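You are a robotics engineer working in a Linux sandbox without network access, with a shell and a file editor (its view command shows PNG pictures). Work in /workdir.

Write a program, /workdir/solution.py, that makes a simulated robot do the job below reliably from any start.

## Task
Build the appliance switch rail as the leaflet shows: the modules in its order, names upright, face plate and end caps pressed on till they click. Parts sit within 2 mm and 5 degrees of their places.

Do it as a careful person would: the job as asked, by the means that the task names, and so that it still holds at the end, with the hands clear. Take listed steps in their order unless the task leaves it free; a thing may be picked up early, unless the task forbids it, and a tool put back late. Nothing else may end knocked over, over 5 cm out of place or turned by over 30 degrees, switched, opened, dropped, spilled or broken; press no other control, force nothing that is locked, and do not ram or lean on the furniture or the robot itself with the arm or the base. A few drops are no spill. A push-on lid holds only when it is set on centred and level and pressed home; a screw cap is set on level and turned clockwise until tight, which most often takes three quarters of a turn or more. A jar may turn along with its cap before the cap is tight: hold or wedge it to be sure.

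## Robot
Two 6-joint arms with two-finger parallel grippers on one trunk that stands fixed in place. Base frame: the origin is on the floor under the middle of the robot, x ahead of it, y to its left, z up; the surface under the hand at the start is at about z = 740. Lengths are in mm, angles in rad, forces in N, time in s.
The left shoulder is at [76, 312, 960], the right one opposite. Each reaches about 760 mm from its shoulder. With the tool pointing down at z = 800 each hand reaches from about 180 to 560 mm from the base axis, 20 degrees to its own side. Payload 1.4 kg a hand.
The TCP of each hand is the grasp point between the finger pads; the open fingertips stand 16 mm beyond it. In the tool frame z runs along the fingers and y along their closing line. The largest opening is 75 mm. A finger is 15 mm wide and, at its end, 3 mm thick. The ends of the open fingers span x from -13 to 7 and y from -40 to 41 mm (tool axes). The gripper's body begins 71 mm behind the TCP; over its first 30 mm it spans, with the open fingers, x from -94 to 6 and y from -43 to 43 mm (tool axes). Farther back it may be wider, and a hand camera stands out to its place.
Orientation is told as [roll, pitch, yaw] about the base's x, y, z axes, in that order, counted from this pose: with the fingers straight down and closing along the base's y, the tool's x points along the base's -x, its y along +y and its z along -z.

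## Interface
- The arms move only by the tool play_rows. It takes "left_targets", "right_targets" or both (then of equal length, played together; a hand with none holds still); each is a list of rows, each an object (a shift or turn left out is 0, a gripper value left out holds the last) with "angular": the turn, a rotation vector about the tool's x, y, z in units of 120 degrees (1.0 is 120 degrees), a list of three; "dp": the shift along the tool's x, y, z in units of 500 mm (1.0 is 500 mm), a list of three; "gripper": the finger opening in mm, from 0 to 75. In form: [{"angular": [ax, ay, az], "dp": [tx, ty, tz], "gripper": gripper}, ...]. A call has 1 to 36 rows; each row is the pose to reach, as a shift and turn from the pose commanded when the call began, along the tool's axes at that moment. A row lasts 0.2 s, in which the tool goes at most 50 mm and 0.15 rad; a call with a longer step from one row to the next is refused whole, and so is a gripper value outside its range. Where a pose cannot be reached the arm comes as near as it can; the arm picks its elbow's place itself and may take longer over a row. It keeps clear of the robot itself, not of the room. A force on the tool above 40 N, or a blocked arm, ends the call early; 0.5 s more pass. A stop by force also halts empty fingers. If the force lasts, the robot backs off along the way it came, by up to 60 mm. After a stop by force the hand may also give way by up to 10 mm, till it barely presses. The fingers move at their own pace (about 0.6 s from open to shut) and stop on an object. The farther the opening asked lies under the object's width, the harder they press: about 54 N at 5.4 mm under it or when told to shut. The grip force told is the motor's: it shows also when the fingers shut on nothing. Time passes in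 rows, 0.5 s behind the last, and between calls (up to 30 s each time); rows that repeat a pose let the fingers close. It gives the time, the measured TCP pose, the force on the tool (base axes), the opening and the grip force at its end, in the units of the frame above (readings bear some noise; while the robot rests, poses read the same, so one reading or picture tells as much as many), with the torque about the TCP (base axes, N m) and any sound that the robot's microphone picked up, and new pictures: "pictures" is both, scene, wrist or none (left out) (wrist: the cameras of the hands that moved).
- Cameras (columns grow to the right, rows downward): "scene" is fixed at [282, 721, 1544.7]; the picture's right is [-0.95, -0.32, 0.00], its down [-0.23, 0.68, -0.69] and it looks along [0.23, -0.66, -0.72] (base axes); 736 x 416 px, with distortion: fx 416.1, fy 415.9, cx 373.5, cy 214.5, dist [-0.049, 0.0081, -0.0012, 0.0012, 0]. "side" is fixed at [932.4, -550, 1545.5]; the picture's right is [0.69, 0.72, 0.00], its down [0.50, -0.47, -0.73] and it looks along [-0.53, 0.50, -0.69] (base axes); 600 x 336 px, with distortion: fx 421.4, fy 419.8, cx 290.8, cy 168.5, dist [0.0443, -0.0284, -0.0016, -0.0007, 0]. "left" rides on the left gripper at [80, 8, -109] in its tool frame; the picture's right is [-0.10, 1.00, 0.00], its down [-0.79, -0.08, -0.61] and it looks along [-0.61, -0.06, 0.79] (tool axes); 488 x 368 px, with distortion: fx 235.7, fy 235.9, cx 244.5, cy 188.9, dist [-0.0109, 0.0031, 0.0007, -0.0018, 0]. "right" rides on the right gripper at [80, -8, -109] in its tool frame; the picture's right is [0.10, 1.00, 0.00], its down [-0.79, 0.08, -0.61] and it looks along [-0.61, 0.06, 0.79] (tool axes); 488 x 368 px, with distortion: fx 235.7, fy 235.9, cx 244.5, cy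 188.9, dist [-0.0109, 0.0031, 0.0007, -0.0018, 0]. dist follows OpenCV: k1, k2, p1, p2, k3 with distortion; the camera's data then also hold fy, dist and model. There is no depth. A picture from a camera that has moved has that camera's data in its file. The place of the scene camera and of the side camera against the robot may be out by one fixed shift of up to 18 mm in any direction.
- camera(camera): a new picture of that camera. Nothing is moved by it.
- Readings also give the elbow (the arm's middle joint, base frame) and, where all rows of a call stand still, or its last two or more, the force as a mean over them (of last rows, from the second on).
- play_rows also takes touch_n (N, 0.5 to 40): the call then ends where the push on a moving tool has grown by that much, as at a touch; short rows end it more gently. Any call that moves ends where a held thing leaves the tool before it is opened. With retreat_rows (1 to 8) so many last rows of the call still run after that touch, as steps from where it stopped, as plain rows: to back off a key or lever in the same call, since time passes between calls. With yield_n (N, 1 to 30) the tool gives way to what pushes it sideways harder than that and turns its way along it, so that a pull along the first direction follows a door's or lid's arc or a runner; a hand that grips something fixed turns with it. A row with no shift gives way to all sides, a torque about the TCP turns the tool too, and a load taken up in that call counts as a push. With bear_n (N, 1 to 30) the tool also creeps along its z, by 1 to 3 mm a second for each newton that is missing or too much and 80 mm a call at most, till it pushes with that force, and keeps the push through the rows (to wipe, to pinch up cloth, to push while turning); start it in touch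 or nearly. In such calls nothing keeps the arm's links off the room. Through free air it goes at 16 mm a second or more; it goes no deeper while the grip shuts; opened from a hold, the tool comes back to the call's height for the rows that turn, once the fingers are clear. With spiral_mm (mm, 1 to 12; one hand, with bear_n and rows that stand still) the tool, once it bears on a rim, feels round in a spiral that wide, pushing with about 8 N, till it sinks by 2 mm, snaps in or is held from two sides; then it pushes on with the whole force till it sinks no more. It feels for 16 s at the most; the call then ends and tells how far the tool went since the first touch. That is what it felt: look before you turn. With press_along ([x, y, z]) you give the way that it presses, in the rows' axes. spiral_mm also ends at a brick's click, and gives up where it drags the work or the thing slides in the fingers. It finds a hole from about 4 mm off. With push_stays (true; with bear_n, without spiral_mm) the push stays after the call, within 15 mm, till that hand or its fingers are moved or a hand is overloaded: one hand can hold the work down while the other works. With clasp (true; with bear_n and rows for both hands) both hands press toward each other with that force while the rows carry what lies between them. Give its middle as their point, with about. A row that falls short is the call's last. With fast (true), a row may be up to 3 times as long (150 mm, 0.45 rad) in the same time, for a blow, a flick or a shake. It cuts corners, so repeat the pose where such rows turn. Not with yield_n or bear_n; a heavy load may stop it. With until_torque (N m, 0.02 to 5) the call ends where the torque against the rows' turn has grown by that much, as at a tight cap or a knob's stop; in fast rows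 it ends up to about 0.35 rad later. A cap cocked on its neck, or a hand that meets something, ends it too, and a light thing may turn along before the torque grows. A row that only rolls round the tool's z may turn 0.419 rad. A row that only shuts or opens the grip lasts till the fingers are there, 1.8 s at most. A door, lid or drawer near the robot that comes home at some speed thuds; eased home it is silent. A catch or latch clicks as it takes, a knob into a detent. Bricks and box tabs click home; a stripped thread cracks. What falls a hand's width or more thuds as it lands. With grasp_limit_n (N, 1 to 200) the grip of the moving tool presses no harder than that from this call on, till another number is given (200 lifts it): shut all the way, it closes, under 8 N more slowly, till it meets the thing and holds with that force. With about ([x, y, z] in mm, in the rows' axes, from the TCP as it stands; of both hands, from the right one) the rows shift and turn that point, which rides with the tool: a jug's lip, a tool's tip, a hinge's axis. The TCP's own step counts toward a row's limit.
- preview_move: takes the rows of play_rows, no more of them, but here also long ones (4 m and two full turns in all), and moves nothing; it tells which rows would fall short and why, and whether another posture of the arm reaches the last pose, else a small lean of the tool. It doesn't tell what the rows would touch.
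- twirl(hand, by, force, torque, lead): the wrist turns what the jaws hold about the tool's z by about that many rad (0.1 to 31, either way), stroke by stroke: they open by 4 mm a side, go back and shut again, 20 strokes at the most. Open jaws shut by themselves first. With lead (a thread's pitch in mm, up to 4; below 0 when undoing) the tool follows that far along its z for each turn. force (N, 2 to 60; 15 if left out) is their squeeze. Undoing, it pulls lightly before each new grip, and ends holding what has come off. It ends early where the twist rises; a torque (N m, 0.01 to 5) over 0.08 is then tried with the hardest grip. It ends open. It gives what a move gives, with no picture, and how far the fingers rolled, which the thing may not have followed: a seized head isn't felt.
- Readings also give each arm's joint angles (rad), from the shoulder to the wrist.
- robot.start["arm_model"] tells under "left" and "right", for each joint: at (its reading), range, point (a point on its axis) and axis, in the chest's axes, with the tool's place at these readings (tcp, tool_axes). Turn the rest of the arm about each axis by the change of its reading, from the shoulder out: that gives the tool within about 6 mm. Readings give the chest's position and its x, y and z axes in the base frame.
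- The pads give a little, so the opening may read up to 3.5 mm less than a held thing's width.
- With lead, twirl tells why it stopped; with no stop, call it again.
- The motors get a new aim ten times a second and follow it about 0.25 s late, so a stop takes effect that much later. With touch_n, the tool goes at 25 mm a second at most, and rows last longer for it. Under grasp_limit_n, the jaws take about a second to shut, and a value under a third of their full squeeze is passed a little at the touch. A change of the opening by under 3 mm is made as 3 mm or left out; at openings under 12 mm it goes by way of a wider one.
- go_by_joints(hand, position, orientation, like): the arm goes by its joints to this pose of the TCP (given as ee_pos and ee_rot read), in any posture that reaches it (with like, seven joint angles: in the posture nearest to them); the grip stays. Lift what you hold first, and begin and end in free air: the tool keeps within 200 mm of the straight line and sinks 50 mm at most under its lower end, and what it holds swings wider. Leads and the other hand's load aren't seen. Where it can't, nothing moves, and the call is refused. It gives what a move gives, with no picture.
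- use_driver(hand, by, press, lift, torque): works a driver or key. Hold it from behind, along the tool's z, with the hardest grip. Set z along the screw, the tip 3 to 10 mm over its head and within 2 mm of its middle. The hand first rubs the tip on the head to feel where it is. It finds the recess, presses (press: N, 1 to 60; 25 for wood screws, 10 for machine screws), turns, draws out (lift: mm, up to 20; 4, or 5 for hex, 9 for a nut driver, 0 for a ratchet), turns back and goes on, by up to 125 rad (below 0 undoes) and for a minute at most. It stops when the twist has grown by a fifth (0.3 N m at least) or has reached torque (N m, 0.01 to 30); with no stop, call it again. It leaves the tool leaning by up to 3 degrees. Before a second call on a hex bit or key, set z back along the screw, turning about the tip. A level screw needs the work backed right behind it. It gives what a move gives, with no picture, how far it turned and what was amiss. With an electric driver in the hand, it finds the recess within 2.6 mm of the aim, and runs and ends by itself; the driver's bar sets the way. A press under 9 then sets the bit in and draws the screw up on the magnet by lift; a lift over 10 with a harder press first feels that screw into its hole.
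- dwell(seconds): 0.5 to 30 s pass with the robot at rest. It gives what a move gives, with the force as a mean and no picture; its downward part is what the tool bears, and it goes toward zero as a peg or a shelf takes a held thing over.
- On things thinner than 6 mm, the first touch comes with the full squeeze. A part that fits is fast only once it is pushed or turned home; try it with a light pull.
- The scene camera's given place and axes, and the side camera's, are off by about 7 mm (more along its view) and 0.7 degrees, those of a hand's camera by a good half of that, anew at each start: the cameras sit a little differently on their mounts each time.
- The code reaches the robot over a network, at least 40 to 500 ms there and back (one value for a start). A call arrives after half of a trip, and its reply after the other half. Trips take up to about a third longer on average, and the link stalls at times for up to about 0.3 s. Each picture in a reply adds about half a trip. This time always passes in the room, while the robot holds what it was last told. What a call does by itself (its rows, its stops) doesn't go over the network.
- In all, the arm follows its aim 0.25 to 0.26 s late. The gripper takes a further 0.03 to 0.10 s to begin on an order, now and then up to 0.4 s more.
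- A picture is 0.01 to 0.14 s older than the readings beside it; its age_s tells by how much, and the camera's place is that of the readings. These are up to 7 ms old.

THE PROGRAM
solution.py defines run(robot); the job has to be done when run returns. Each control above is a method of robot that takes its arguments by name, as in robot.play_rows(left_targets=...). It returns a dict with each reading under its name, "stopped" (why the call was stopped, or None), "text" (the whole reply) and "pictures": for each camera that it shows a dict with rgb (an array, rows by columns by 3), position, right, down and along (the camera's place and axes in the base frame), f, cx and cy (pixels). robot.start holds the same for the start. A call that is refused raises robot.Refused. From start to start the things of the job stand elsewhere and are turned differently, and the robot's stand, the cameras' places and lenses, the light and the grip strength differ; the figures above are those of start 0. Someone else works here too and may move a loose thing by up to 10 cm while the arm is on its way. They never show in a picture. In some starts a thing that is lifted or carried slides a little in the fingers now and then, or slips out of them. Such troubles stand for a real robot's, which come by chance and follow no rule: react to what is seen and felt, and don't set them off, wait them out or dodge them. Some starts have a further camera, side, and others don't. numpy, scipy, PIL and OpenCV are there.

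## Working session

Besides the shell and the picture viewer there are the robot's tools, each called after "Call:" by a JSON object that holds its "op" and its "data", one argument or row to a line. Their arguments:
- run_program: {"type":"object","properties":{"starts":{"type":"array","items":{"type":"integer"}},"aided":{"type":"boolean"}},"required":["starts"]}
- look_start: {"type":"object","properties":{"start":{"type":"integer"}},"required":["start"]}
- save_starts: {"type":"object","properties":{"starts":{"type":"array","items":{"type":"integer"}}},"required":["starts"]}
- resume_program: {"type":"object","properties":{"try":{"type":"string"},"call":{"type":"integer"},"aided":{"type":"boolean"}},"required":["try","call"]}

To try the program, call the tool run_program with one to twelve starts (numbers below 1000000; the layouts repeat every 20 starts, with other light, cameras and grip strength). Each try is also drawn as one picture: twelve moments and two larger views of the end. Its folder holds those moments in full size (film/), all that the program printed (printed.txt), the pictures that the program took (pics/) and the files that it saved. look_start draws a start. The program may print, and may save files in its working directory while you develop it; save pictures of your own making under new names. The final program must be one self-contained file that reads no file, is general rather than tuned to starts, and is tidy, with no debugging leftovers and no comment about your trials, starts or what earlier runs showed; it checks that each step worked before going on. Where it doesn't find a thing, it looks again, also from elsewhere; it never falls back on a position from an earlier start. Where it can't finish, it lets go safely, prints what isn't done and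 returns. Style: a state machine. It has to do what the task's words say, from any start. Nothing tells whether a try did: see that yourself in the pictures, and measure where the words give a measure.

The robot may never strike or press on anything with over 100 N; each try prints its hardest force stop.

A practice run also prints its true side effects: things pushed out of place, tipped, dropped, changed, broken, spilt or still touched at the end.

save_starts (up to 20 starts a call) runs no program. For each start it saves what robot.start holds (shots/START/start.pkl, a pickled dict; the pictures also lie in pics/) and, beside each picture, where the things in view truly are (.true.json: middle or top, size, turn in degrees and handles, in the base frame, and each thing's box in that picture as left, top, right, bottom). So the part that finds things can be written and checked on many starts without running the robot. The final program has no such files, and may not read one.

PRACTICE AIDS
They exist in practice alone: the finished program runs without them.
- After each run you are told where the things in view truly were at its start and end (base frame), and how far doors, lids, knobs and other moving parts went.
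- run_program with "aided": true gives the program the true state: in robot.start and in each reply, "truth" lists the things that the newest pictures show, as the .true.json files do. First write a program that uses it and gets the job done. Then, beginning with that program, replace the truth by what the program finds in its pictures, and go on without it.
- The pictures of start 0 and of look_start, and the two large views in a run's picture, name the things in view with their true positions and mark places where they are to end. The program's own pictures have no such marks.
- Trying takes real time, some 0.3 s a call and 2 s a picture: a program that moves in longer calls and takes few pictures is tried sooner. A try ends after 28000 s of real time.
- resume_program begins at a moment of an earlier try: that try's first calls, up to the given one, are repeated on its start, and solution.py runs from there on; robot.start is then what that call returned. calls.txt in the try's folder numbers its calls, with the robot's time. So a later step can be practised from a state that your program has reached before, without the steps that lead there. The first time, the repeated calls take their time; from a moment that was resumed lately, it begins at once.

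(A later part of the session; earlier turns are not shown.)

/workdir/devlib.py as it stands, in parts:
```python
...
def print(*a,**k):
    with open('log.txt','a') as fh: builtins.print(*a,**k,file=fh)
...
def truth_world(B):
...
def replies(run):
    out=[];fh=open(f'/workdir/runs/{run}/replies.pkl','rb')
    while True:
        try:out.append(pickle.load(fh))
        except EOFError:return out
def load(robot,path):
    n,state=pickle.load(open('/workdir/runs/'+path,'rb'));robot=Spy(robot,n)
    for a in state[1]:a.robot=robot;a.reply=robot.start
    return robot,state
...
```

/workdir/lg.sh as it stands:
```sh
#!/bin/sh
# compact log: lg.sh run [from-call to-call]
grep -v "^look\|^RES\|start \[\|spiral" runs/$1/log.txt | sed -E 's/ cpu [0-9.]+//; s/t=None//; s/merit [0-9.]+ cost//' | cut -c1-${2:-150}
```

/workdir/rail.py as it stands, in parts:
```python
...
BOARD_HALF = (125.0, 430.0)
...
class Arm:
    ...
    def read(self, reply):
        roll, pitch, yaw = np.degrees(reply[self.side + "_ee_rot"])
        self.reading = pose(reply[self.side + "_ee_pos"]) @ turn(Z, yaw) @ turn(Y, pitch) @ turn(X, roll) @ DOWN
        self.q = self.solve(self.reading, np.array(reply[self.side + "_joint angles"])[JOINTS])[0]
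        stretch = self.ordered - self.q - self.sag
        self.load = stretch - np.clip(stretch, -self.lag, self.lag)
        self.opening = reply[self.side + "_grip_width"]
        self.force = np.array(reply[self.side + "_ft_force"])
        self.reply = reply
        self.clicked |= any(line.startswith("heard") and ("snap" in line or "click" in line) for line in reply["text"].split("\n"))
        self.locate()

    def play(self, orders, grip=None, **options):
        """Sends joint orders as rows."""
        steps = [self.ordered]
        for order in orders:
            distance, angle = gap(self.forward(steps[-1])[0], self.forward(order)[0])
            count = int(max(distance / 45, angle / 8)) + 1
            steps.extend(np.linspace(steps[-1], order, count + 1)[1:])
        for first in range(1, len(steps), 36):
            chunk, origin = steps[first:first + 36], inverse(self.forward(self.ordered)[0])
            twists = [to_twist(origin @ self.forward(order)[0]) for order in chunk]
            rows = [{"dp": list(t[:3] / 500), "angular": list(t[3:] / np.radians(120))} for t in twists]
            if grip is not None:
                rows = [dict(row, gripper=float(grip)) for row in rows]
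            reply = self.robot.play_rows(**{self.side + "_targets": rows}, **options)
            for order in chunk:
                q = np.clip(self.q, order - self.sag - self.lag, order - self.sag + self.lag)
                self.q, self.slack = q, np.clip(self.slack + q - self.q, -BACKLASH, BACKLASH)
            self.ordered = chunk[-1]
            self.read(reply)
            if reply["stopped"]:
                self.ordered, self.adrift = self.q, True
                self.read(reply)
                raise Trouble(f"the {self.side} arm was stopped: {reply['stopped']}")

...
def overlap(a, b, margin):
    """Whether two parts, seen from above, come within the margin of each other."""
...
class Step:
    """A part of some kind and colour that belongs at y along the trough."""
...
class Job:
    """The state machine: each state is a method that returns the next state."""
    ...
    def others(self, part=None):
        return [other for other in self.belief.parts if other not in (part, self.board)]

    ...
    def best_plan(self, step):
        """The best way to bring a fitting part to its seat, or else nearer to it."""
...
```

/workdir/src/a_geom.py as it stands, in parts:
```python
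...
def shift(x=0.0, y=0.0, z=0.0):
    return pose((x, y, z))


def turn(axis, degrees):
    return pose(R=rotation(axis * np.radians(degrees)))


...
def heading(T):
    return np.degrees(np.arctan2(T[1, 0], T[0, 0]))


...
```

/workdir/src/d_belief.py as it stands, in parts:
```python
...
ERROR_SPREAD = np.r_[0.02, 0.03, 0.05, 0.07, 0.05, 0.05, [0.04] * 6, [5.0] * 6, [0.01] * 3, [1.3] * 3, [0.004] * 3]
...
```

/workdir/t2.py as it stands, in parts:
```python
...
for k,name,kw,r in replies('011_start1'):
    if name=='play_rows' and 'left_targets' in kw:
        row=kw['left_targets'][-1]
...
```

```bash
cd /workdir; ./lg.sh 024_start407 | grep -n -B8 -A14 TROUBLE; ./lg.sh 024_start411 | grep -n -B8 -A14 TROUBLE
```

```text
73-## release call 212  fuse
74-   off [-0.5 -0.8  0.9 -0.6 -0.1  0. ] clicked False open 28.8
75-   after [-0.5 -0.9  0.1 -0.1 -0.   0. ] 102 0.78
76-## choose call 215  face plate
77-   plan face plate left  0.000 at [386.2 213.4 740.6  -0.1  -0.1   0.3] 
78-## pick call 215  face plate
79-## fit call 221 t=401.1 face plate
80-## recover call 233  face plate
81:   TROUBLE the face plate didn't go in
82-   off [ 0.6 -0.6  7.7 -0.3 -0.8  0.2] clicked False open 53.5
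83-## choose call 234 t=425.1 face plate
84-## fit call 234 t=425.1 face plate
85-## press call 244  face plate
86-   off [-0.3  0.5  0.8 -0.5  0.1  0.2] clicked False open 53.5
87-   [call 246 ] heard: snap
88-## release call 247 t=450.6 face plate
89-   off [-0.2  0.  -0.6 -0.7  0.1  0.2] clicked True open 53.5
90-   after [-0.2  0.5 -0.  -0.1 -0.   0.2] 255 0.93
91-## choose call 251  end cap
92-   plan end cap left  0.025 at [493.9 445.3 754.1   0.1  -0.1  -0.7] 
93-## pick call 251  end cap
94-## fit call 260 t=469.0 end cap
95-## press call 273  end cap
1-## survey call 0 t=0.0 
2-   missing [] gland 1 [('trough', [484.0, 44.0, 752.0, -0.0], 0.99), ('grid', [571.0, 45.0, 760.0, 0.0], 0.92), ('face plate', [656.0, 45.0, 760.0, -0
3-## choose call 16  
4-## read_leaflet call 16  
5-## choose call 18  grid
6-   plan face plate left  0.025 at [656.   44.6 760.3  -0.    0.   -0.1] [390. 215. 740.   0.   0.   0.]
7-## pick call 18  grid
8-## recover call 28  grid
9:   TROUBLE the left hand doesn't get into place with the face plate
10-## choose call 30 t=57.1 grid
11-   plan face plate left  0.025 at [656.4  44.4 759.9   0.1  -0.    0.1] [390. 215. 740.   0.   0.   0.]
12-## pick call 30 t=57.1 grid
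13-## put_aside call 35 t=63.8 grid
14-## choose call 42  grid
15-   plan grid left  0.000 at [571.7  44.9 760.3  -0.   -0.2  -0.1] 
16-## pick call 42  grid
17-## fit call 47 t=86.6 grid
18-## release call 55  grid
19-   off [ 1.   0.6 -0.1  0.1 -0.3  0.2] clicked False open 60.0
20-   after [0.4 0.3 0.2 0.1 0.  0. ] 730 1.0
21-## choose call 58  red module
22-   plan red module right  0.000 at [ 492.8 -226.1  752.7   -0.     0.    -0.4] [390. -75. 740.   0.   0.   0.]
23-## pick call 58  red module
```

```bash
cd /workdir; for r in runs/019* runs/023* runs/024*; do if grep -q "isn't where" $r/log.txt 2>/dev/null; then echo $r; ./lg.sh ${r#runs/} 130 | grep -B4 -A6 "isn't where" | grep "plan\|TROUBLE\|## search\|## choose"; fi; done
```

```text
runs/019_start101
## choose call 149  fuse
   plan fuse left  0.000 at [493.2 379.7 752.9  -0.2   0.    0.1] 
   TROUBLE the fuse isn't where it was
## choose call 154 t=232.3 fuse
## search call 154 t=232.3 fuse
## choose call 160  fuse
   plan fuse left  0.000 at [493.2 249.9 752.7  -0.   -0.1   0.4] 
runs/023_start308
## choose call 56  red module
   plan red module right  0.000 at [ 493.9 -225.7  752.2    0.    -0.     0.3] [390. -75. 740.   0.   0.   0.]
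   TROUBLE the red module isn't where it was
## choose call 61 t=113.5 red module
## search call 61 t=113.5 red module
## choose call 63  red module
   plan red module right  0.000 at [ 553.2 -265.2  752.5    0.1   -0.     2. ] [390. -75. 740.   0.   0.   0.]
runs/023_start309
## choose call 170  fuse
   plan fuse left  0.000 at [494.4 239.4 752.4  -0.    0.    2.7] 
   TROUBLE the fuse isn't where it was
## choose call 174 t=323.4 fuse
## search call 174 t=323.4 fuse
## choose call 176  fuse
   plan fuse left  0.000 at [541.9 223.1 751.9  -0.1   0.   -2.7] 
runs/023_start314
## choose call 151  green module
   plan green module right  0.000 at [ 492.9 -160.4  752.6    0.1    0.1   -0.2] 
   TROUBLE the green module isn't where it was
## choose call 156 t=244.9 green module
## search call 156 t=244.9 green module
## choose call 158  green module
   plan green module right  0.000 at [ 547.8 -134.5  752.1    0.1   -0.     3.7] 
runs/023_start316
## choose call 98  blue module
   plan blue module left  0.075 at [569.  415.7 752.5   0.   -0.    1.7] 
   TROUBLE the blue module isn't where it was
## choose call 102 t=158.6 blue module
## search call 102 t=158.6 blue module
## choose call 104  blue module
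   plan blue module left  0.000 at [579.5 360.1 752.2  -0.   -0.1  10.8] 
runs/024_start401
## choose call 69  red module
   plan red module left  0.000 at [390.3 -77.4 740.    0.    0.   -0.4] 
   TROUBLE the red module isn't where it was
## choose call 74 t=136.3 red module
## search call 74 t=136.3 red module
## choose call 77  red module
   plan red module left  0.000 at [327.1 -27.6 739.8  -0.    0.1   0.5] 
runs/024_start403
## choose call 174  fuse
   plan fuse right  0.125 at [ 492.9 -291.7  752.3   -0.1    0.1    0.1] 
   TROUBLE the fuse isn't where it was
## choose call 179 t=337.2 fuse
## search call 179 t=337.2 fuse
## choose call 181  fuse
   plan fuse right  0.000 at [ 568.3 -325.5  752.2   -0.1    0.    -0.6] [390. -75. 740.   0.   0.   0.]
runs/024_start404
## choose call 48  red module
   plan red module right  0.000 at [ 492.9 -225.3  752.6   -0.1   -0.1    0.9] [390. -75. 740.   0.   0.   0.]
   TROUBLE the red module isn't where it was
## choose call 53 t=111.5 red module
## search call 53 t=111.5 red module
## choose call 55  red module
   plan red module right  0.000 at [ 558.2 -230.4  752.3   -0.     0.    -1.1] [390. -75. 740.   0.   0.   0.]
runs/024_start406
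## choose call 52  red module
   plan red module right  0.000 at [ 493.3 -226.2  752.4   -0.1   -0.     1.1] [390. -10. 740.   0.   0.   0.]
   TROUBLE the red module isn't where it was
## choose call 57 t=97.5 red module
## search call 57 t=97.5 red module
## choose call 59  red module
   plan red module right  0.000 at [ 544.9 -225.   751.8   -0.    -0.1   -0.3] [390. -10. 740.   0.   0.   0.]
runs/024_start410
## choose call 100  yellow module
   plan yellow module left  0.050 at [493.1 315.4 752.5   0.   -0.    0.1] 
   TROUBLE the yellow module isn't where it was
## choose call 104 t=182.7 yellow module
## search call 104 t=182.7 yellow module
## choose call 112  yellow module
   plan yellow module left  0.050 at [546.2 306.9 752.   -0.1  -0.   -0.2] 
```

```bash
cd /workdir; cat > mc1.py <<'E'
from devlib import *
import sys
class R:
    class Refused(Exception):pass
rng=np.random.default_rng(int(sys.argv[1]))
res=[]
for it in range(int(sys.argv[2])):
    if it%20==0:
        r=R();r.start=pickle.load(open(f'shots/{rng.integers(20)}/start.pkl','rb'));job=Job(r)
        P=truth_world(job.belief);job.board=P['board']
        home={n:p.T.copy() for n,p in P.items()}
        for a in job.arms:a.error[:6]=ERROR_SPREAD[:6]*rng.standard_normal(6)*.7
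    for n,p in P.items():p.T=home[n].copy()
    P['plate'].T=shift(390,215,740);P['grid'].T=shift(484,45,778)
    name=rng.choice(['red','fuse1','blue','fuse2','yellow','fuse3','green','fuse4','relay'])
    p=P['red' if name=='relay' else name]
    if name=='relay':p.T=shift(390,rng.choice([-75,-10]),740)
    T0=p.T.copy()
    while True:
        a=rng.uniform(0,2*np.pi);d=rng.uniform(40,100)
        p.T=shift(d*np.cos(a),d*np.sin(a))@T0@turn(Z,rng.uniform(-15,15))
        loc=np.abs(p.T[:2,3]-(568,45))
        on=(loc<np.array(BOARD_HALF)-15).all();off=(loc>np.array(BOARD_HALF)+22).any()
        if (name=='relay' and not off) or (name!='relay' and not on):continue
        if not any(overlap(p,o,6) for o in job.others(p)):break
    y=dict(red=98,blue=42,yellow=-14,green=-70,relay=98).get(name,rng.choice([70,14,-42,-98]))
    p.colour='x';st=Step('module','x',y)
    try:pl=job.best_plan(st);out=f'{pl.grasp.arm.side} {pl.merit:.2f} {"relay" if pl.spot is not None else ""}'
    except GiveUp:out='FAIL'
    p.colour=None
    print(name,p.T[:2,3].round(),round(heading(p.T)),y,out,flush=True)
E
(python mc1.py 1 150 > tmp/mc_a.txt &  python mc1.py 2 150 > tmp/mc_b.txt; wait); cat tmp/mc_?.txt | wc -l; grep -h FAIL tmp/mc_?.txt | sort
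```

```text
300
```

```bash
cd /workdir; grep -l "left the tool" runs/*/log.txt runs/*/printed.txt 2>/dev/null; cat > sl.py <<'E'
from devlib import *
import glob
for f in sorted(glob.glob('runs/*/replies.pkl')):
    run=f.split('/')[1]
    try:L=replies(run)
    except Exception as e:continue
    for i,(n,k,kw,r) in enumerate(L):
        if r.get('stopped') and 'left the tool' in str(r['stopped']):
            side='left' if 'left_targets' in kw else 'right'
            p=[x for x in L[:i] if side+'_ee_pos' in x[3]][-1][3]
            print(run,n,side,'from',p[side+'_ee_pos'],p['time_s'],p[side+'_grip_width'],'to',r[side+'_ee_pos'],r['time_s'],r[side+'_grip_width'],r[side+'_gripper_force'],len(kw[side+'_targets']));print('   ',[l for l in r['text'].split('\n') if not l.startswith(('left_','right_','chest'))])
E
python sl.py
```

```text
runs/023_start308/log.txt
runs/023_start312/log.txt
runs/023_start315/log.txt
runs/023_start308/printed.txt
runs/023_start312/printed.txt
runs/023_start315/printed.txt
023_start308 280 left from [388.0, 217.4, 756.8] 492.1 53.5 to [403.7, 184.1, 839.8] 493.7 0.0 35.5 12
    ['time_s: 493.7', "left joints allow a turn about the tool's z of: [0.698, -3.491]", 'stopped in row 5 (left hand): the held thing left the tool; the commanded pose is now the measured one']
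023_start312 274 left from [387.9, 207.9, 766.6] 440.0 53.6 to [401.5, 181.5, 850.2] 441.4 0.0 43.1 12
    ['time_s: 441.4', "left joints allow a turn about the tool's z of: [0.873, -3.316]", 'stopped in row 4 (left hand): the held thing left the tool; the commanded pose is now the measured one']
023_start315 44 left from [565.0, 37.3, 788.7] 67.6 59.9 to [516.8, 34.5, 840.6] 69.2 0.0 44.1 9
    ['time_s: 69.2', "left joints allow a turn about the tool's z of: [2.618, -1.396]", 'stopped in row 5 (left hand): the held thing left the tool; the commanded pose is now the measured one']
```

```bash
cd /workdir; ls runs/024_start400/pics | head -30; ls v | head -80
```

```text
000_left.json
000_left.png
000_right.json
000_right.png
000_scene.json
000_scene.png
000_side.json
000_side.png
005_right.json
005_right.png
007_right.json
007_right.png
010_right.json
010_right.png
015_left.json
015_left.png
017_left.json
017_left.png
020_left.json
020_left.png
023_left.json
023_left.png
025_left.json
025_left.png
027_left.json
027_left.png
030_left.json
030_left.png
032_left.json
032_left.png
V.pkl
V2.pkl
V3.pkl
a.jpg
a.png
fing.pkl
m.jpg
m2.jpg
scenes0.jpg
scenes1.jpg
```

```bash
cd /workdir; python -c "
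import cv2,glob
fs=sorted(glob.glob('runs/024_start40[0-3]/pics/*_left.png'))
import collections
out=[]
for r in ['400','401','402','403']:
    f=sorted(glob.glob(f'runs/024_start{r}/pics/*_left.png'))[4];im=cv2.imread(f);im=cv2.rotate(im,cv2.ROTATE_180);out.append(cv2.resize(im,None,fx=1.6,fy=1.6,interpolation=cv2.INTER_CUBIC))
import numpy as np
cv2.imwrite('v/a.png',np.vstack([np.hstack(out[:2]),np.hstack(out[2:])]))"
```

```text
(no output)
```

View /workdir/v/a.png

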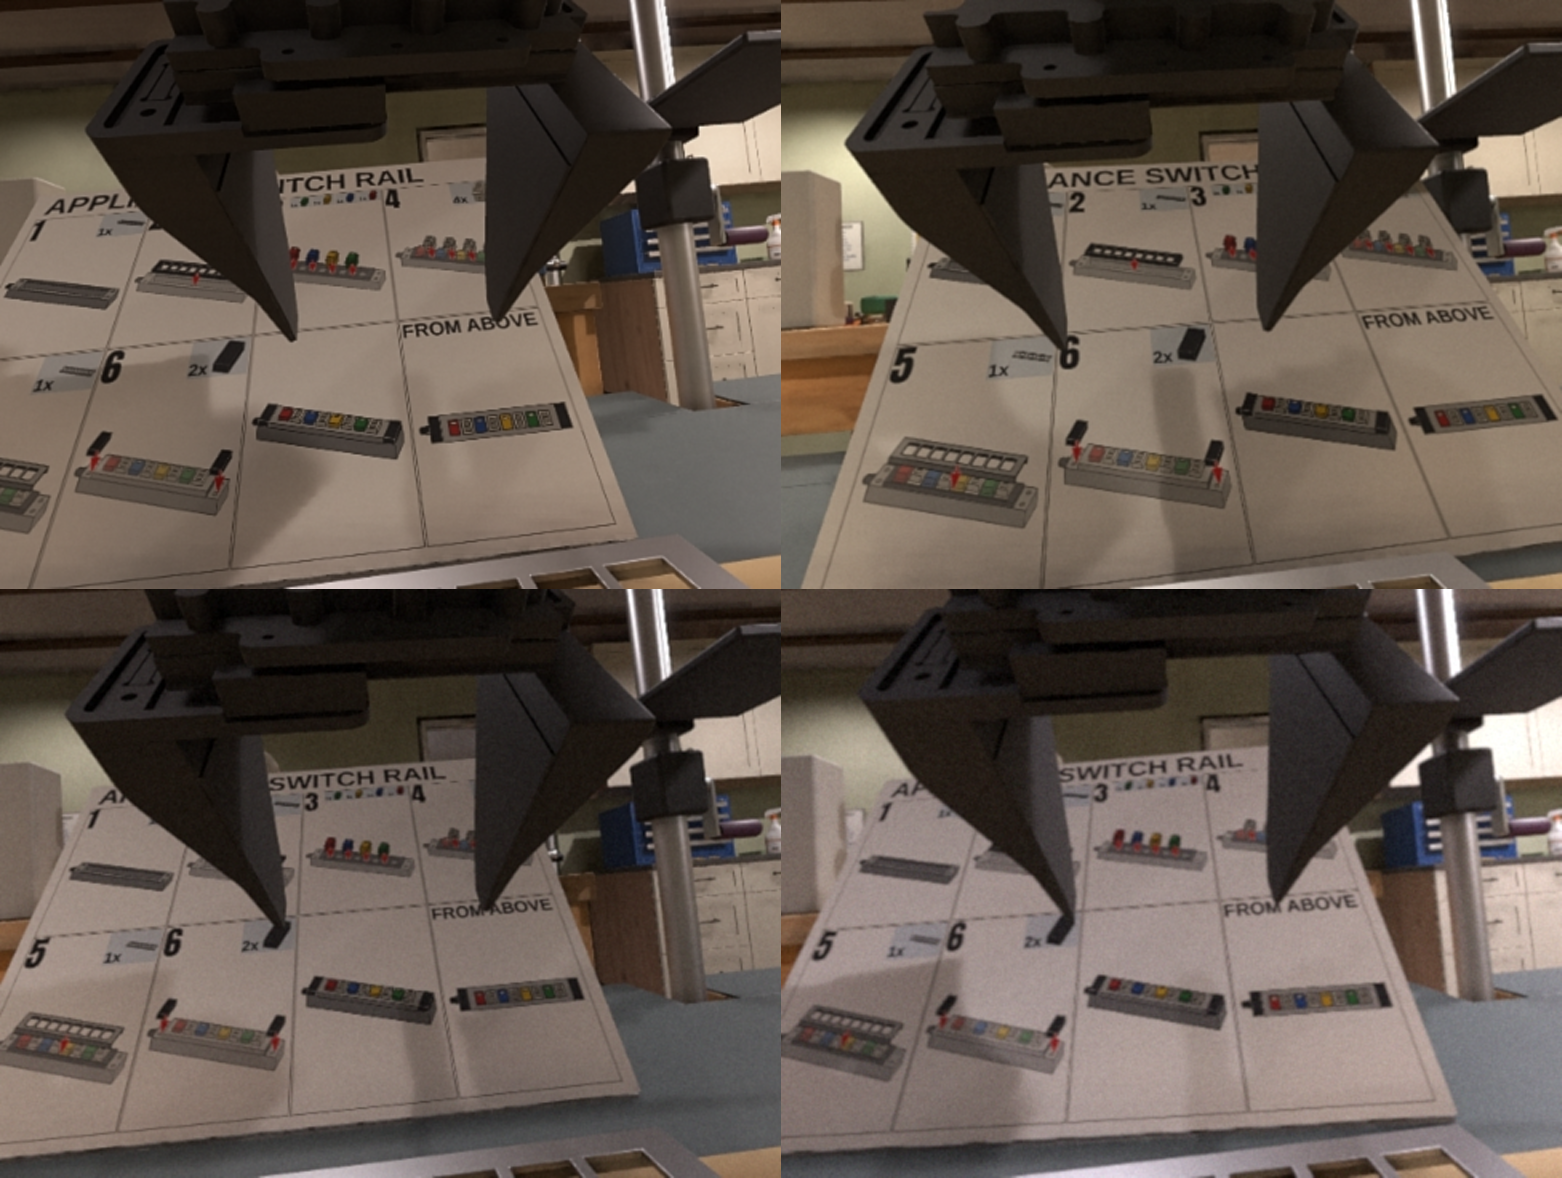

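```bash
cd /workdir; cp dev_solution.py solution.py; cat solution.py
```

```text
import sys;sys.path.insert(0,'/workdir')
from devlib import *
def run(robot): dev_run(robot)
```

Call:
{"op": "run_program", "data": {
  "starts": [412,413,414,415,416,417,418,419,420,421,422,423]
}}

```text
start 412: the program ran to its end; ended at 542 s after 281 calls; force stops 0; side effects: none; picture: runs/025_start412/film.png
truly, at the start (base frame, mm): module grid middle [571.0, 45.0, 768.0], turned -90.0 degrees; red hob module middle [493.0, -225.0, 774.0], turned -90.0 degrees; white fuse module middle [493.0, 250.0, 774.0], turned -90.0 degrees; blue fridge module middle [568.0, 415.0, 774.0], turned -90.0 degrees; white fuse module middle [493.0, 380.0, 774.0], turned -90.0 degrees; yellow hood module middle [493.0, 315.0, 774.0], turned -90.0 degrees; white fuse module middle [568.0, -325.0, 774.0], turned -90.0 degrees; green washer module middle [493.0, -160.0, 774.0], turned -90.0 degrees; white fuse module middle [493.0, -290.0, 774.0], turned -90.0 degrees; face plate middle [656.0, 45.0, 767.0], turned -90.0 degrees; end cap middle [493.0, 445.0, 766.0], turned -90.0 degrees; end cap middle [493.0, -355.0, 766.0], turned -90.0 degrees
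truly, at the end (base frame, mm): module grid middle [484.0, 46.0, 786.0], turned -90.0 degrees; red hob module middle [484.0, 144.0, 788.0], turned -90.0 degrees; white fuse module middle [484.0, 60.0, 788.0], turned -90.0 degrees; blue fridge module middle [484.0, 88.0, 788.0], turned -90.0 degrees; white fuse module middle [484.0, 116.0, 788.0], turned -90.0 degrees; yellow hood module middle [484.0, 32.0, 788.0], turned -90.0 degrees; white fuse module middle [484.0, -52.0, 788.0], turned -90.0 degrees; green washer module middle [484.0, -24.0, 788.0], turned -90.0 degrees; white fuse module middle [484.0, 4.0, 788.0], turned -90.0 degrees; face plate middle [484.0, 46.0, 793.0], turned -90.0 degrees; end cap middle [483.0, 184.0, 790.0], turned -90.0 degrees; end cap middle [484.0, -92.0, 790.0], turned -90.0 degrees; aluminium trough middle [484.0, 56.0, 769.0], turned -90.0 degrees; switch kit board middle [568.0, 45.0, 751.0], turned -90.0 degrees
truly, parts that move: laser bracket slides from 0 (shut) to 160 (open) mm: -0 at the start, -0 to -0 on the way, -0 at the end; laser pole crank turns from 0 (shut) to 2880 (open) degrees: -0 at the start, -0 to -0 on the way, -0 at the end
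Setback: the fingers didn't close on the red module
The rail is built.

start 413: the program ran to its end; ended at 495 s after 306 calls; force stops 0; side effects: none; picture: runs/025_start413/film.png
truly, at the start (base frame, mm): module grid middle [571.0, 45.0, 768.0], turned -90.0 degrees; red hob module middle [493.0, -225.0, 774.0], turned -90.0 degrees; white fuse module middle [493.0, 250.0, 774.0], turned -90.0 degrees; blue fridge module middle [568.0, 415.0, 774.0], turned -90.0 degrees; white fuse module middle [493.0, 380.0, 774.0], turned -90.0 degrees; yellow hood module middle [493.0, 315.0, 774.0], turned -90.0 degrees; white fuse module middle [568.0, -325.0, 774.0], turned -90.0 degrees; green washer module middle [493.0, -160.0, 774.0], turned -90.0 degrees; white fuse module middle [493.0, -290.0, 774.0], turned -90.0 degrees; face plate middle [656.0, 45.0, 767.0], turned -90.0 degrees; end cap middle [493.0, 445.0, 766.0], turned -90.0 degrees; end cap middle [493.0, -355.0, 766.0], turned -90.0 degrees; aluminium trough middle [484.0, 56.0, 769.0], turned -90.0 degrees; switch kit board middle [568.0, 45.0, 751.0], turned -90.0 degrees
truly, at the end (base frame, mm): module grid middle [485.0, 44.0, 786.0], turned -90.0 degrees; red hob module middle [485.0, 142.0, 788.0], turned -90.0 degrees; white fuse module middle [485.0, 58.0, 788.0], turned -90.0 degrees; blue fridge module middle [485.0, 86.0, 788.0], turned -90.0 degrees; white fuse module middle [485.0, 114.0, 788.0], turned -90.0 degrees; yellow hood module middle [485.0, 30.0, 788.0], turned -90.0 degrees; white fuse module middle [485.0, -54.0, 788.0], turned -90.0 degrees; green washer module middle [485.0, -26.0, 788.0], turned -90.0 degrees; white fuse module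 middle [485.0, 2.0, 788.0], turned -90.0 degrees; face plate middle [485.0, 44.0, 793.0], turned -90.0 degrees; end cap middle [485.0, 182.0, 790.0], turned -91.0 degrees; end cap middle [485.0, -94.0, 790.0], turned -89.0 degrees; aluminium trough middle [485.0, 55.0, 769.0], turned -90.0 degrees; switch kit board middle [568.0, 45.0, 751.0], turned -90.0 degrees
truly, parts that move: laser bracket slides from 0 (shut) to 160 (open) mm: -0 at the start, -0 to -0 on the way, -0 at the end; laser pole crank turns from 0 (shut) to 2880 (open) degrees: -0 at the start, -0 to -0 on the way, -0 at the end
Setback: the end cap didn't go in
The rail is built.

start 414: the program ran to its end; ended at 437 s after 264 calls; force stops 0; side effects: none; picture: runs/025_start414/film.png
truly, at the start (base frame, mm): module grid middle [571.0, 45.0, 768.0], turned -90.0 degrees; red hob module middle [493.0, -225.0, 774.0], turned -90.0 degrees; white fuse module middle [493.0, 250.0, 774.0], turned -90.0 degrees; blue fridge module middle [568.0, 415.0, 774.0], turned -90.0 degrees; white fuse module middle [493.0, 380.0, 774.0], turned -90.0 degrees; yellow hood module middle [493.0, 315.0, 774.0], turned -90.0 degrees; white fuse module middle [568.0, -325.0, 774.0], turned -90.0 degrees; green washer module middle [493.0, -160.0, 774.0], turned -90.0 degrees; white fuse module middle [493.0, -290.0, 774.0], turned -90.0 degrees; face plate middle [656.0, 45.0, 767.0], turned -90.0 degrees; end cap middle [493.0, 445.0, 766.0], turned -90.0 degrees; end cap middle [493.0, -355.0, 766.0], turned -90.0 degrees; aluminium trough middle [484.0, 56.0, 769.0], turned -90.0 degrees; switch kit board middle [568.0, 45.0, 751.0], turned -90.0 degrees
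truly, at the end (base frame, mm): module grid middle [484.0, 45.0, 786.0], turned -90.0 degrees; red hob module middle [484.0, 143.0, 788.0], turned -90.0 degrees; white fuse module middle [484.0, 59.0, 788.0], turned -90.0 degrees; blue fridge module middle [484.0, 87.0, 788.0], turned -90.0 degrees; white fuse module middle [484.0, 115.0, 788.0], turned -90.0 degrees; yellow hood module middle [484.0, 31.0, 788.0], turned -90.0 degrees; white fuse module middle [484.0, -53.0, 788.0], turned -90.0 degrees; green washer module middle [484.0, -25.0, 788.0], turned -90.0 degrees; white fuse module middle [484.0, 3.0, 788.0], turned -90.0 degrees; face plate middle [484.0, 45.0, 793.0], turned -90.0 degrees; end cap middle [484.0, 183.0, 790.0], turned -90.0 degrees; end cap middle [484.0, -93.0, 790.0], turned -90.0 degrees; aluminium trough middle [484.0, 55.0, 769.0], turned -90.0 degrees; switch kit board middle [568.0, 45.0, 751.0], turned -90.0 degrees
truly, parts that move: laser bracket slides from 0 (shut) to 160 (open) mm: -0 at the start, -0 to -0 on the way, -0 at the end
The rail is built.

start 415: the program ran to its end; ended at 470 s after 264 calls; force stops 0; side effects: none; picture: runs/025_start415/film.png
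truly, at the start (base frame, mm): module grid middle [571.0, 45.0, 768.0], turned -90.0 degrees; red hob module middle [493.0, -225.0, 774.0], turned -90.0 degrees; white fuse module middle [493.0, 250.0, 774.0], turned -90.0 degrees; blue fridge module middle [568.0, 415.0, 774.0], turned -90.0 degrees; white fuse module middle [493.0, 380.0, 774.0], turned -90.0 degrees; yellow hood module middle [493.0, 315.0, 774.0], turned -90.0 degrees; white fuse module middle [568.0, -325.0, 774.0], turned -90.0 degrees; green washer module middle [493.0, -160.0, 774.0], turned -90.0 degrees; white fuse module middle [493.0, -290.0, 774.0], turned -90.0 degrees; face plate middle [656.0, 45.0, 767.0], turned -90.0 degrees; end cap middle [493.0, 445.0, 766.0], turned -90.0 degrees; end cap middle [493.0, -355.0, 766.0], turned -90.0 degrees
truly, at the end (base frame, mm): module grid middle [484.0, 44.0, 786.0], turned -90.0 degrees; red hob module middle [484.0, 142.0, 788.0], turned -90.0 degrees; white fuse module middle [484.0, 114.0, 788.0], turned -90.0 degrees; blue fridge module middle [484.0, 86.0, 788.0], turned -90.0 degrees; white fuse module middle [484.0, 58.0, 788.0], turned -90.0 degrees; yellow hood module middle [484.0, 30.0, 788.0], turned -90.0 degrees; white fuse module middle [484.0, -54.0, 788.0], turned -90.0 degrees; green washer module middle [484.0, -26.0, 788.0], turned -90.0 degrees; white fuse module middle [484.0, 2.0, 788.0], turned -90.0 degrees; face plate middle [484.0, 45.0, 793.0], turned -90.0 degrees; end cap middle [484.0, 183.0, 790.0], turned -90.0 degrees; end cap middle [484.0, -93.0, 790.0], turned -90.0 degrees; aluminium trough middle [484.0, 55.0, 769.0], turned -90.0 degrees
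truly, parts that move: laser bracket slides from 0 (shut) to 160 (open) mm: -0 at the start, -0 to -0 on the way, -0 at the end; laser pole crank turns from 0 (shut) to 2880 (open) degrees: -0 at the start, -0 to -0 on the way, -0 at the end
Setback: the left arm was stopped: stopped in row 16 (left hand): the held thing left the tool; the commanded pose is now the measured one
Setback: the right hand doesn't get into place with the fuse
The rail is built.

start 416: the program ran to its end; ended at 147 s after 64 calls; force stops 0; side effects: none; picture: runs/025_start416/film.png
truly, at the start (base frame, mm): module grid middle [571.0, 45.0, 768.0], turned -90.0 degrees; red hob module middle [493.0, -225.0, 774.0], turned -90.0 degrees; white fuse module middle [493.0, 250.0, 774.0], turned -90.0 degrees; blue fridge module middle [568.0, 415.0, 774.0], turned -90.0 degrees; white fuse module middle [493.0, 380.0, 774.0], turned -90.0 degrees; yellow hood module middle [493.0, 315.0, 774.0], turned -90.0 degrees; white fuse module middle [568.0, -325.0, 774.0], turned -90.0 degrees; green washer module middle [493.0, -160.0, 774.0], turned -90.0 degrees; white fuse module middle [493.0, -290.0, 774.0], turned -90.0 degrees; face plate middle [656.0, 45.0, 767.0], turned -90.0 degrees; end cap middle [493.0, 445.0, 766.0], turned -90.0 degrees; end cap middle [493.0, -355.0, 766.0], turned -90.0 degrees; aluminium trough middle [484.0, 56.0, 769.0], turned -90.0 degrees; switch kit board middle [568.0, 45.0, 751.0], turned -90.0 degrees
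truly, at the end (base frame, mm): module grid middle [571.0, 45.0, 768.0], turned -90.0 degrees; red hob module middle [493.0, -225.0, 774.0], turned -90.0 degrees; white fuse module middle [493.0, 250.0, 774.0], turned -90.0 degrees; blue fridge module middle [568.0, 415.0, 774.0], turned -90.0 degrees; white fuse module middle [493.0, 380.0, 774.0], turned -90.0 degrees; yellow hood module middle [493.0, 315.0, 774.0], turned -90.0 degrees; white fuse module middle [568.0, -325.0, 774.0], turned -90.0 degrees; green washer module middle [493.0, -160.0, 774.0], turned -90.0 degrees; white fuse module middle [493.0, -290.0, 774.0], turned -90.0 degrees; face plate middle [656.0, 45.0, 767.0], turned -90.0 degrees; end cap middle [493.0, 445.0, 766.0], turned -90.0 degrees; end cap middle [493.0, -355.0, 766.0], turned -90.0 degrees; aluminium trough middle [484.0, 56.0, 769.0], turned -90.0 degrees; switch kit board middle [568.0, 45.0, 751.0], turned -90.0 degrees
truly, parts that move: laser bracket slides from 0 (shut) to 160 (open) mm: -0 at the start, -0 to -0 on the way, -0 at the end; laser pole crank turns from 0 (shut) to 2880 (open) degrees: -0 at the start, -0 to -0 on the way, -0 at the end
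Giving up: can't find: end cap
Not done: the whole rail

start 417: the program ran to its end; ended at 503 s after 305 calls; force stops 0; side effects: none; picture: runs/025_start417/film.png
truly, at the start (base frame, mm): module grid middle [571.0, 45.0, 768.0], turned -90.0 degrees; red hob module middle [493.0, -225.0, 774.0], turned -90.0 degrees; white fuse module middle [493.0, 250.0, 774.0], turned -90.0 degrees; blue fridge module middle [568.0, 415.0, 774.0], turned -90.0 degrees; white fuse module middle [493.0, 380.0, 774.0], turned -90.0 degrees; yellow hood module middle [493.0, 315.0, 774.0], turned -90.0 degrees; white fuse module middle [568.0, -325.0, 774.0], turned -90.0 degrees; green washer module middle [493.0, -160.0, 774.0], turned -90.0 degrees; white fuse module middle [493.0, -290.0, 774.0], turned -90.0 degrees; face plate middle [656.0, 45.0, 767.0], turned -90.0 degrees; end cap middle [493.0, 445.0, 766.0], turned -90.0 degrees; end cap middle [493.0, -355.0, 766.0], turned -90.0 degrees; aluminium trough middle [484.0, 56.0, 769.0], turned -90.0 degrees; switch kit board middle [568.0, 45.0, 751.0], turned -90.0 degrees
truly, at the end (base frame, mm): module grid middle [484.0, 45.0, 786.0], turned -90.0 degrees; red hob module middle [484.0, 143.0, 788.0], turned -90.0 degrees; white fuse module middle [484.0, 59.0, 788.0], turned -90.0 degrees; blue fridge module middle [484.0, 87.0, 788.0], turned -90.0 degrees; white fuse module middle [484.0, 115.0, 788.0], turned -90.0 degrees; yellow hood module middle [484.0, 31.0, 788.0], turned -90.0 degrees; white fuse module middle [483.0, -53.0, 788.0], turned -90.0 degrees; green washer module middle [483.0, -25.0, 788.0], turned -90.0 degrees; white fuse module middle [484.0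, 3.0, 788.0], turned -90.0 degrees; face plate middle [484.0, 45.0, 793.0], turned -90.0 degrees; end cap middle [483.0, 183.0, 790.0], turned -90.0 degrees; end cap middle [484.0, -93.0, 790.0], turned -90.0 degrees; aluminium trough middle [484.0, 55.0, 769.0], turned -90.0 degrees; switch kit board middle [568.0, 45.0, 751.0], turned -90.0 degrees
truly, parts that move: laser bracket slides from 0 (shut) to 160 (open) mm: -0 at the start, -0 to -0 on the way, -0 at the end; pilot drill battery release button slides from 0 (shut) to 4 (open) mm: -0 at the start, -0 to -0 on the way, -0 at the end; laser pole crank turns from 0 (shut) to 2880 (open) degrees: -0 at the start, -0 to -0 on the way, -0 at the end
Setback: the left arm was stopped: stopped in row 4 (left hand): the held thing left the tool; the commanded pose is now the measured one
The rail is built.

start 418: the program ran to its end; ended at 530 s after 302 calls; force stops 0; side effects: none; picture: runs/025_start418/film.png
truly, at the start (base frame, mm): module grid middle [571.0, 45.0, 768.0], turned -90.0 degrees; red hob module middle [493.0, -225.0, 774.0], turned -90.0 degrees; white fuse module middle [493.0, 250.0, 774.0], turned -90.0 degrees; blue fridge module middle [568.0, 415.0, 774.0], turned -90.0 degrees; white fuse module middle [493.0, 380.0, 774.0], turned -90.0 degrees; yellow hood module middle [493.0, 315.0, 774.0], turned -90.0 degrees; white fuse module middle [568.0, -325.0, 774.0], turned -90.0 degrees; green washer module middle [493.0, -160.0, 774.0], turned -90.0 degrees; white fuse module middle [493.0, -290.0, 774.0], turned -90.0 degrees; face plate middle [656.0, 45.0, 767.0], turned -90.0 degrees; end cap middle [493.0, 445.0, 766.0], turned -90.0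 degrees; end cap middle [493.0, -355.0, 766.0], turned -90.0 degrees; aluminium trough middle [484.0, 56.0, 769.0], turned -90.0 degrees; switch kit board middle [568.0, 45.0, 751.0], turned -90.0 degrees
truly, at the end (base frame, mm): module grid middle [485.0, 45.0, 786.0], turned -90.0 degrees; red hob module middle [484.0, 144.0, 788.0], turned -90.0 degrees; white fuse module middle [484.0, 60.0, 788.0], turned -90.0 degrees; blue fridge module middle [484.0, 88.0, 788.0], turned -90.0 degrees; white fuse module middle [484.0, 116.0, 788.0], turned -90.0 degrees; yellow hood module middle [484.0, 32.0, 788.0], turned -90.0 degrees; white fuse module middle [484.0, -52.0, 788.0], turned -90.0 degrees; green washer module middle [484.0, -24.0, 788.0], turned -90.0 degrees; white fuse module middle [484.0, 4.0, 788.0], turned -90.0 degrees; face plate middle [484.0, 46.0, 793.0], turned -90.0 degrees; end cap middle [485.0, 184.0, 790.0], turned -90.0 degrees; end cap middle [484.0, -92.0, 790.0], turned -90.0 degrees; aluminium trough middle [484.0, 56.0, 769.0], turned -90.0 degrees; switch kit board middle [568.0, 45.0, 751.0], turned -90.0 degrees
truly, parts that move: laser bracket slides from 0 (shut) to 160 (open) mm: -0 at the start, -0 to -0 on the way, -0 at the end; laser pole crank turns from 0 (shut) to 2880 (open) degrees: -0 at the start, -0 to -0 on the way, -0 at the end
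The rail is built.

start 419: the program ran to its end; ended at 623 s after 289 calls; force stops 0; side effects: none; picture: runs/025_start419/film.png
truly, at the start (base frame, mm): module grid middle [571.0, 45.0, 768.0], turned -90.0 degrees; red hob module middle [493.0, -225.0, 774.0], turned -90.0 degrees; white fuse module middle [493.0, 250.0, 774.0], turned -90.0 degrees; blue fridge module middle [568.0, 415.0, 774.0], turned -90.0 degrees; white fuse module middle [493.0, 380.0, 774.0], turned -90.0 degrees; yellow hood module middle [493.0, 315.0, 774.0], turned -90.0 degrees; white fuse module middle [568.0, -325.0, 774.0], turned -90.0 degrees; green washer module middle [493.0, -160.0, 774.0], turned -90.0 degrees; white fuse module middle [493.0, -290.0, 774.0], turned -90.0 degrees; face plate middle [656.0, 45.0, 767.0], turned -90.0 degrees; end cap middle [493.0, 445.0, 766.0], turned -90.0 degrees; end cap middle [493.0, -355.0, 766.0], turned -90.0 degrees; aluminium trough middle [484.0, 56.0, 769.0], turned -90.0 degrees; switch kit board middle [568.0, 45.0, 751.0], turned -90.0 degrees
truly, at the end (base frame, mm): module grid middle [484.0, 45.0, 786.0], turned -90.0 degrees; red hob module middle [484.0, 143.0, 788.0], turned -90.0 degrees; white fuse module middle [484.0, 59.0, 788.0], turned -90.0 degrees; blue fridge module middle [484.0, 87.0, 788.0], turned -90.0 degrees; white fuse module middle [484.0, 115.0, 788.0], turned -90.0 degrees; yellow hood module middle [484.0, 31.0, 788.0], turned -90.0 degrees; white fuse module middle [484.0, -53.0, 788.0], turned -90.0 degrees; green washer module middle [484.0, -25.0, 788.0], turned -90.0 degrees; white fuse module middle [484.0, 3.0, 788.0], turned -90.0 degrees;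 face plate middle [484.0, 45.0, 793.0], turned -90.0 degrees; end cap middle [484.0, 183.0, 790.0], turned -90.0 degrees; end cap middle [484.0, -93.0, 790.0], turned -89.0 degrees; aluminium trough middle [484.0, 56.0, 769.0], turned -90.0 degrees; switch kit board middle [568.0, 45.0, 751.0], turned -90.0 degrees
truly, parts that move: laser bracket slides from 0 (shut) to 160 (open) mm: -0 at the start, -0 to -0 on the way, -0 at the end; laser pole crank turns from 0 (shut) to 2880 (open) degrees: -0 at the start, -0 to -0 on the way, -0 at the end
Setback: the red module isn't where it was
Setback: the fingers didn't close on the blue module
The rail is built.

start 420: the program ran to its end; ended at 469 s after 282 calls; force stops 0; side effects: none; picture: runs/025_start420/film.png
truly, at the start (base frame, mm): module grid middle [571.0, 45.0, 768.0], turned -90.0 degrees; red hob module middle [493.0, -225.0, 774.0], turned -90.0 degrees; white fuse module middle [493.0, 250.0, 774.0], turned -90.0 degrees; blue fridge module middle [568.0, 415.0, 774.0], turned -90.0 degrees; white fuse module middle [493.0, 380.0, 774.0], turned -90.0 degrees; yellow hood module middle [493.0, 315.0, 774.0], turned -90.0 degrees; white fuse module middle [568.0, -325.0, 774.0], turned -90.0 degrees; green washer module middle [493.0, -160.0, 774.0], turned -90.0 degrees; white fuse module middle [493.0, -290.0, 774.0], turned -90.0 degrees; face plate middle [656.0, 45.0, 767.0], turned -90.0 degrees; end cap middle [493.0, 445.0, 766.0], turned -90.0 degrees; end cap middle [493.0, -355.0, 766.0], turned -90.0 degrees; aluminium trough middle [484.0, 56.0, 769.0], turned -90.0 degrees; switch kit board middle [568.0, 45.0, 751.0], turned -90.0 degrees
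truly, at the end (base frame, mm): module grid middle [484.0, 45.0, 786.0], turned -90.0 degrees; red hob module middle [484.0, 143.0, 788.0], turned -90.0 degrees; white fuse module middle [484.0, 60.0, 788.0], turned -90.0 degrees; blue fridge module middle [484.0, 87.0, 788.0], turned -90.0 degrees; white fuse module middle [484.0, 115.0, 788.0], turned -90.0 degrees; yellow hood module middle [484.0, 32.0, 788.0], turned -90.0 degrees; white fuse module middle [484.0, -52.0, 788.0], turned -90.0 degrees; green washer module middle [484.0, -25.0, 788.0], turned -90.0 degrees; white fuse module middle [484.0, 3.0, 788.0], turned -90.0 degrees; face plate middle [484.0, 45.0, 793.0], turned -90.0 degrees; end cap middle [484.0, 183.0, 790.0], turned -90.0 degrees; end cap middle [484.0, -93.0, 790.0], turned -89.0 degrees; aluminium trough middle [484.0, 56.0, 769.0], turned -90.0 degrees; switch kit board middle [568.0, 45.0, 751.0], turned -90.0 degrees
truly, parts that move: laser bracket slides from 0 (shut) to 160 (open) mm: -0 at the start, -0 to -0 on the way, -0 at the end; laser pole crank turns from 0 (shut) to 2880 (open) degrees: -0 at the start, -0 to -0 on the way, -0 at the end
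Setback: the fuse isn't where it was
The rail is built.

start 421: the program ran to its end; ended at 534 s after 294 calls; force stops 0; side effects: none; picture: runs/025_start421/film.png
truly, at the start (base frame, mm): module grid middle [571.0, 45.0, 768.0], turned -90.0 degrees; red hob module middle [493.0, -225.0, 774.0], turned -90.0 degrees; white fuse module middle [493.0, 250.0, 774.0], turned -90.0 degrees; blue fridge module middle [568.0, 415.0, 774.0], turned -90.0 degrees; white fuse module middle [493.0, 380.0, 774.0], turned -90.0 degrees; yellow hood module middle [493.0, 315.0, 774.0], turned -90.0 degrees; white fuse module middle [568.0, -325.0, 774.0], turned -90.0 degrees; green washer module middle [493.0, -160.0, 774.0], turned -90.0 degrees; white fuse module middle [493.0, -290.0, 774.0], turned -90.0 degrees; face plate middle [656.0, 45.0, 767.0], turned -90.0 degrees; end cap middle [493.0, 445.0, 766.0], turned -90.0 degrees; end cap middle [493.0, -355.0, 766.0], turned -90.0 degrees; aluminium trough middle [484.0, 56.0, 769.0], turned -90.0 degrees; switch kit board middle [568.0, 45.0, 751.0], turned -90.0 degrees
truly, at the end (base frame, mm): module grid middle [484.0, 45.0, 786.0], turned -90.0 degrees; red hob module middle [484.0, -53.0, 788.0], turned -90.0 degrees; white fuse module middle [484.0, 87.0, 788.0], turned -90.0 degrees; blue fridge module middle [484.0, 3.0, 788.0], turned -90.0 degrees; white fuse module middle [483.0, 143.0, 788.0], turned -90.0 degrees; yellow hood module middle [484.0, 59.0, 788.0], turned -90.0 degrees; white fuse module middle [484.0, -25.0, 788.0], turned -90.0 degrees; green washer module middle [483.0, 115.0, 788.0], turned -90.0 degrees; white fuse module middle [484.0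, 31.0, 788.0], turned -90.0 degrees; face plate middle [484.0, 46.0, 793.0], turned -90.0 degrees; end cap middle [483.0, 183.0, 791.0], turned -90.0 degrees; end cap middle [484.0, -92.0, 790.0], turned -89.0 degrees; aluminium trough middle [484.0, 56.0, 769.0], turned -90.0 degrees; switch kit board middle [568.0, 45.0, 751.0], turned -90.0 degrees
truly, parts that move: laser bracket slides from 0 (shut) to 160 (open) mm: -0 at the start, -0 to -0 on the way, -0 at the end; laser pole crank turns from 0 (shut) to 2880 (open) degrees: -0 at the start, -0 to -0 on the way, -0 at the end
Setback: the fuse isn't where it was
The rail is built. Not seen clearly in place: end cap.

start 422: the program ran to its end; ended at 567 s after 284 calls; force stops 0; side effects: none; picture: runs/025_start422/film.png
truly, at the start (base frame, mm): module grid middle [571.0, 45.0, 768.0], turned -90.0 degrees; red hob module middle [493.0, -225.0, 774.0], turned -90.0 degrees; white fuse module middle [493.0, 250.0, 774.0], turned -90.0 degrees; blue fridge module middle [568.0, 415.0, 774.0], turned -90.0 degrees; white fuse module middle [493.0, 380.0, 774.0], turned -90.0 degrees; yellow hood module middle [493.0, 315.0, 774.0], turned -90.0 degrees; white fuse module middle [568.0, -325.0, 774.0], turned -90.0 degrees; green washer module middle [493.0, -160.0, 774.0], turned -90.0 degrees; white fuse module middle [493.0, -290.0, 774.0], turned -90.0 degrees; face plate middle [656.0, 45.0, 767.0], turned -90.0 degrees; end cap middle [493.0, 445.0, 766.0], turned -90.0 degrees; end cap middle [493.0, -355.0, 766.0], turned -90.0 degrees
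truly, at the end (base frame, mm): module grid middle [484.0, 45.0, 786.0], turned -90.0 degrees; red hob module middle [483.0, 143.0, 788.0], turned -90.0 degrees; white fuse module middle [484.0, 59.0, 788.0], turned -90.0 degrees; blue fridge module middle [484.0, 87.0, 788.0], turned -90.0 degrees; white fuse module middle [484.0, 115.0, 788.0], turned -90.0 degrees; yellow hood module middle [484.0, 31.0, 788.0], turned -90.0 degrees; white fuse module middle [484.0, -53.0, 788.0], turned -90.0 degrees; green washer module middle [484.0, -25.0, 788.0], turned -90.0 degrees; white fuse module middle [484.0, 3.0, 788.0], turned -90.0 degrees; face plate middle [484.0, 45.0, 793.0], turned -90.0 degrees; end cap middle [484.0, 183.0, 790.0], turned -91.0 degrees; end cap middle [484.0, -93.0, 790.0], turned -90.0 degrees; aluminium trough middle [484.0, 56.0, 769.0], turned -90.0 degrees; switch kit board middle [568.0, 45.0, 751.0], turned -90.0 degrees
truly, parts that move: laser bracket slides from 0 (shut) to 160 (open) mm: -0 at the start, -0 to -0 on the way, -0 at the end; laser pole crank turns from 0 (shut) to 2880 (open) degrees: -0 at the start, -0 to -0 on the way, -0 at the end
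Setback: the fuse isn't where it was
Setback: the end cap didn't go in
The rail is built.

start 423: the program ran to its end; ended at 551 s after 294 calls; force stops 0; side effects: none; picture: runs/025_start423/film.png
truly, at the start (base frame, mm): module grid middle [571.0, 45.0, 768.0], turned -90.0 degrees; red hob module middle [493.0, -225.0, 774.0], turned -90.0 degrees; white fuse module middle [493.0, 250.0, 774.0], turned -90.0 degrees; blue fridge module middle [568.0, 415.0, 774.0], turned -90.0 degrees; white fuse module middle [493.0, 380.0, 774.0], turned -90.0 degrees; yellow hood module middle [493.0, 315.0, 774.0], turned -90.0 degrees; white fuse module middle [568.0, -325.0, 774.0], turned -90.0 degrees; green washer module middle [493.0, -160.0, 774.0], turned -90.0 degrees; white fuse module middle [493.0, -290.0, 774.0], turned -90.0 degrees; face plate middle [656.0, 45.0, 767.0], turned -90.0 degrees; end cap middle [493.0, 445.0, 766.0], turned -90.0 degrees; end cap middle [493.0, -355.0, 766.0], turned -90.0 degrees; aluminium trough middle [484.0, 56.0, 769.0], turned -90.0 degrees; switch kit board middle [568.0, 45.0, 751.0], turned -90.0 degrees
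truly, at the end (base frame, mm): module grid middle [484.0, 46.0, 786.0], turned -90.0 degrees; red hob module middle [484.0, 144.0, 788.0], turned -90.0 degrees; white fuse module middle [484.0, 60.0, 788.0], turned -90.0 degrees; blue fridge module middle [484.0, 88.0, 788.0], turned -90.0 degrees; white fuse module middle [484.0, 116.0, 788.0], turned -90.0 degrees; yellow hood module middle [484.0, 32.0, 788.0], turned -90.0 degrees; white fuse module middle [484.0, -52.0, 788.0], turned -90.0 degrees; green washer module middle [484.0, -24.0, 788.0], turned -90.0 degrees; white fuse module middle [484.0, 4.0, 788.0], turned -90.0 degrees; face plate middle [484.0, 46.0, 793.0], turned -90.0 degrees; end cap middle [484.0, 184.0, 790.0], turned -90.0 degrees; end cap middle [484.0, -92.0, 790.0], turned -90.0 degrees; aluminium trough middle [484.0, 56.0, 769.0], turned -90.0 degrees; switch kit board middle [568.0, 45.0, 751.0], turned -90.0 degrees
truly, parts that move: laser bracket slides from 0 (shut) to 160 (open) mm: -0 at the start, -0 to -0 on the way, -0 at the end
The rail is built.
```

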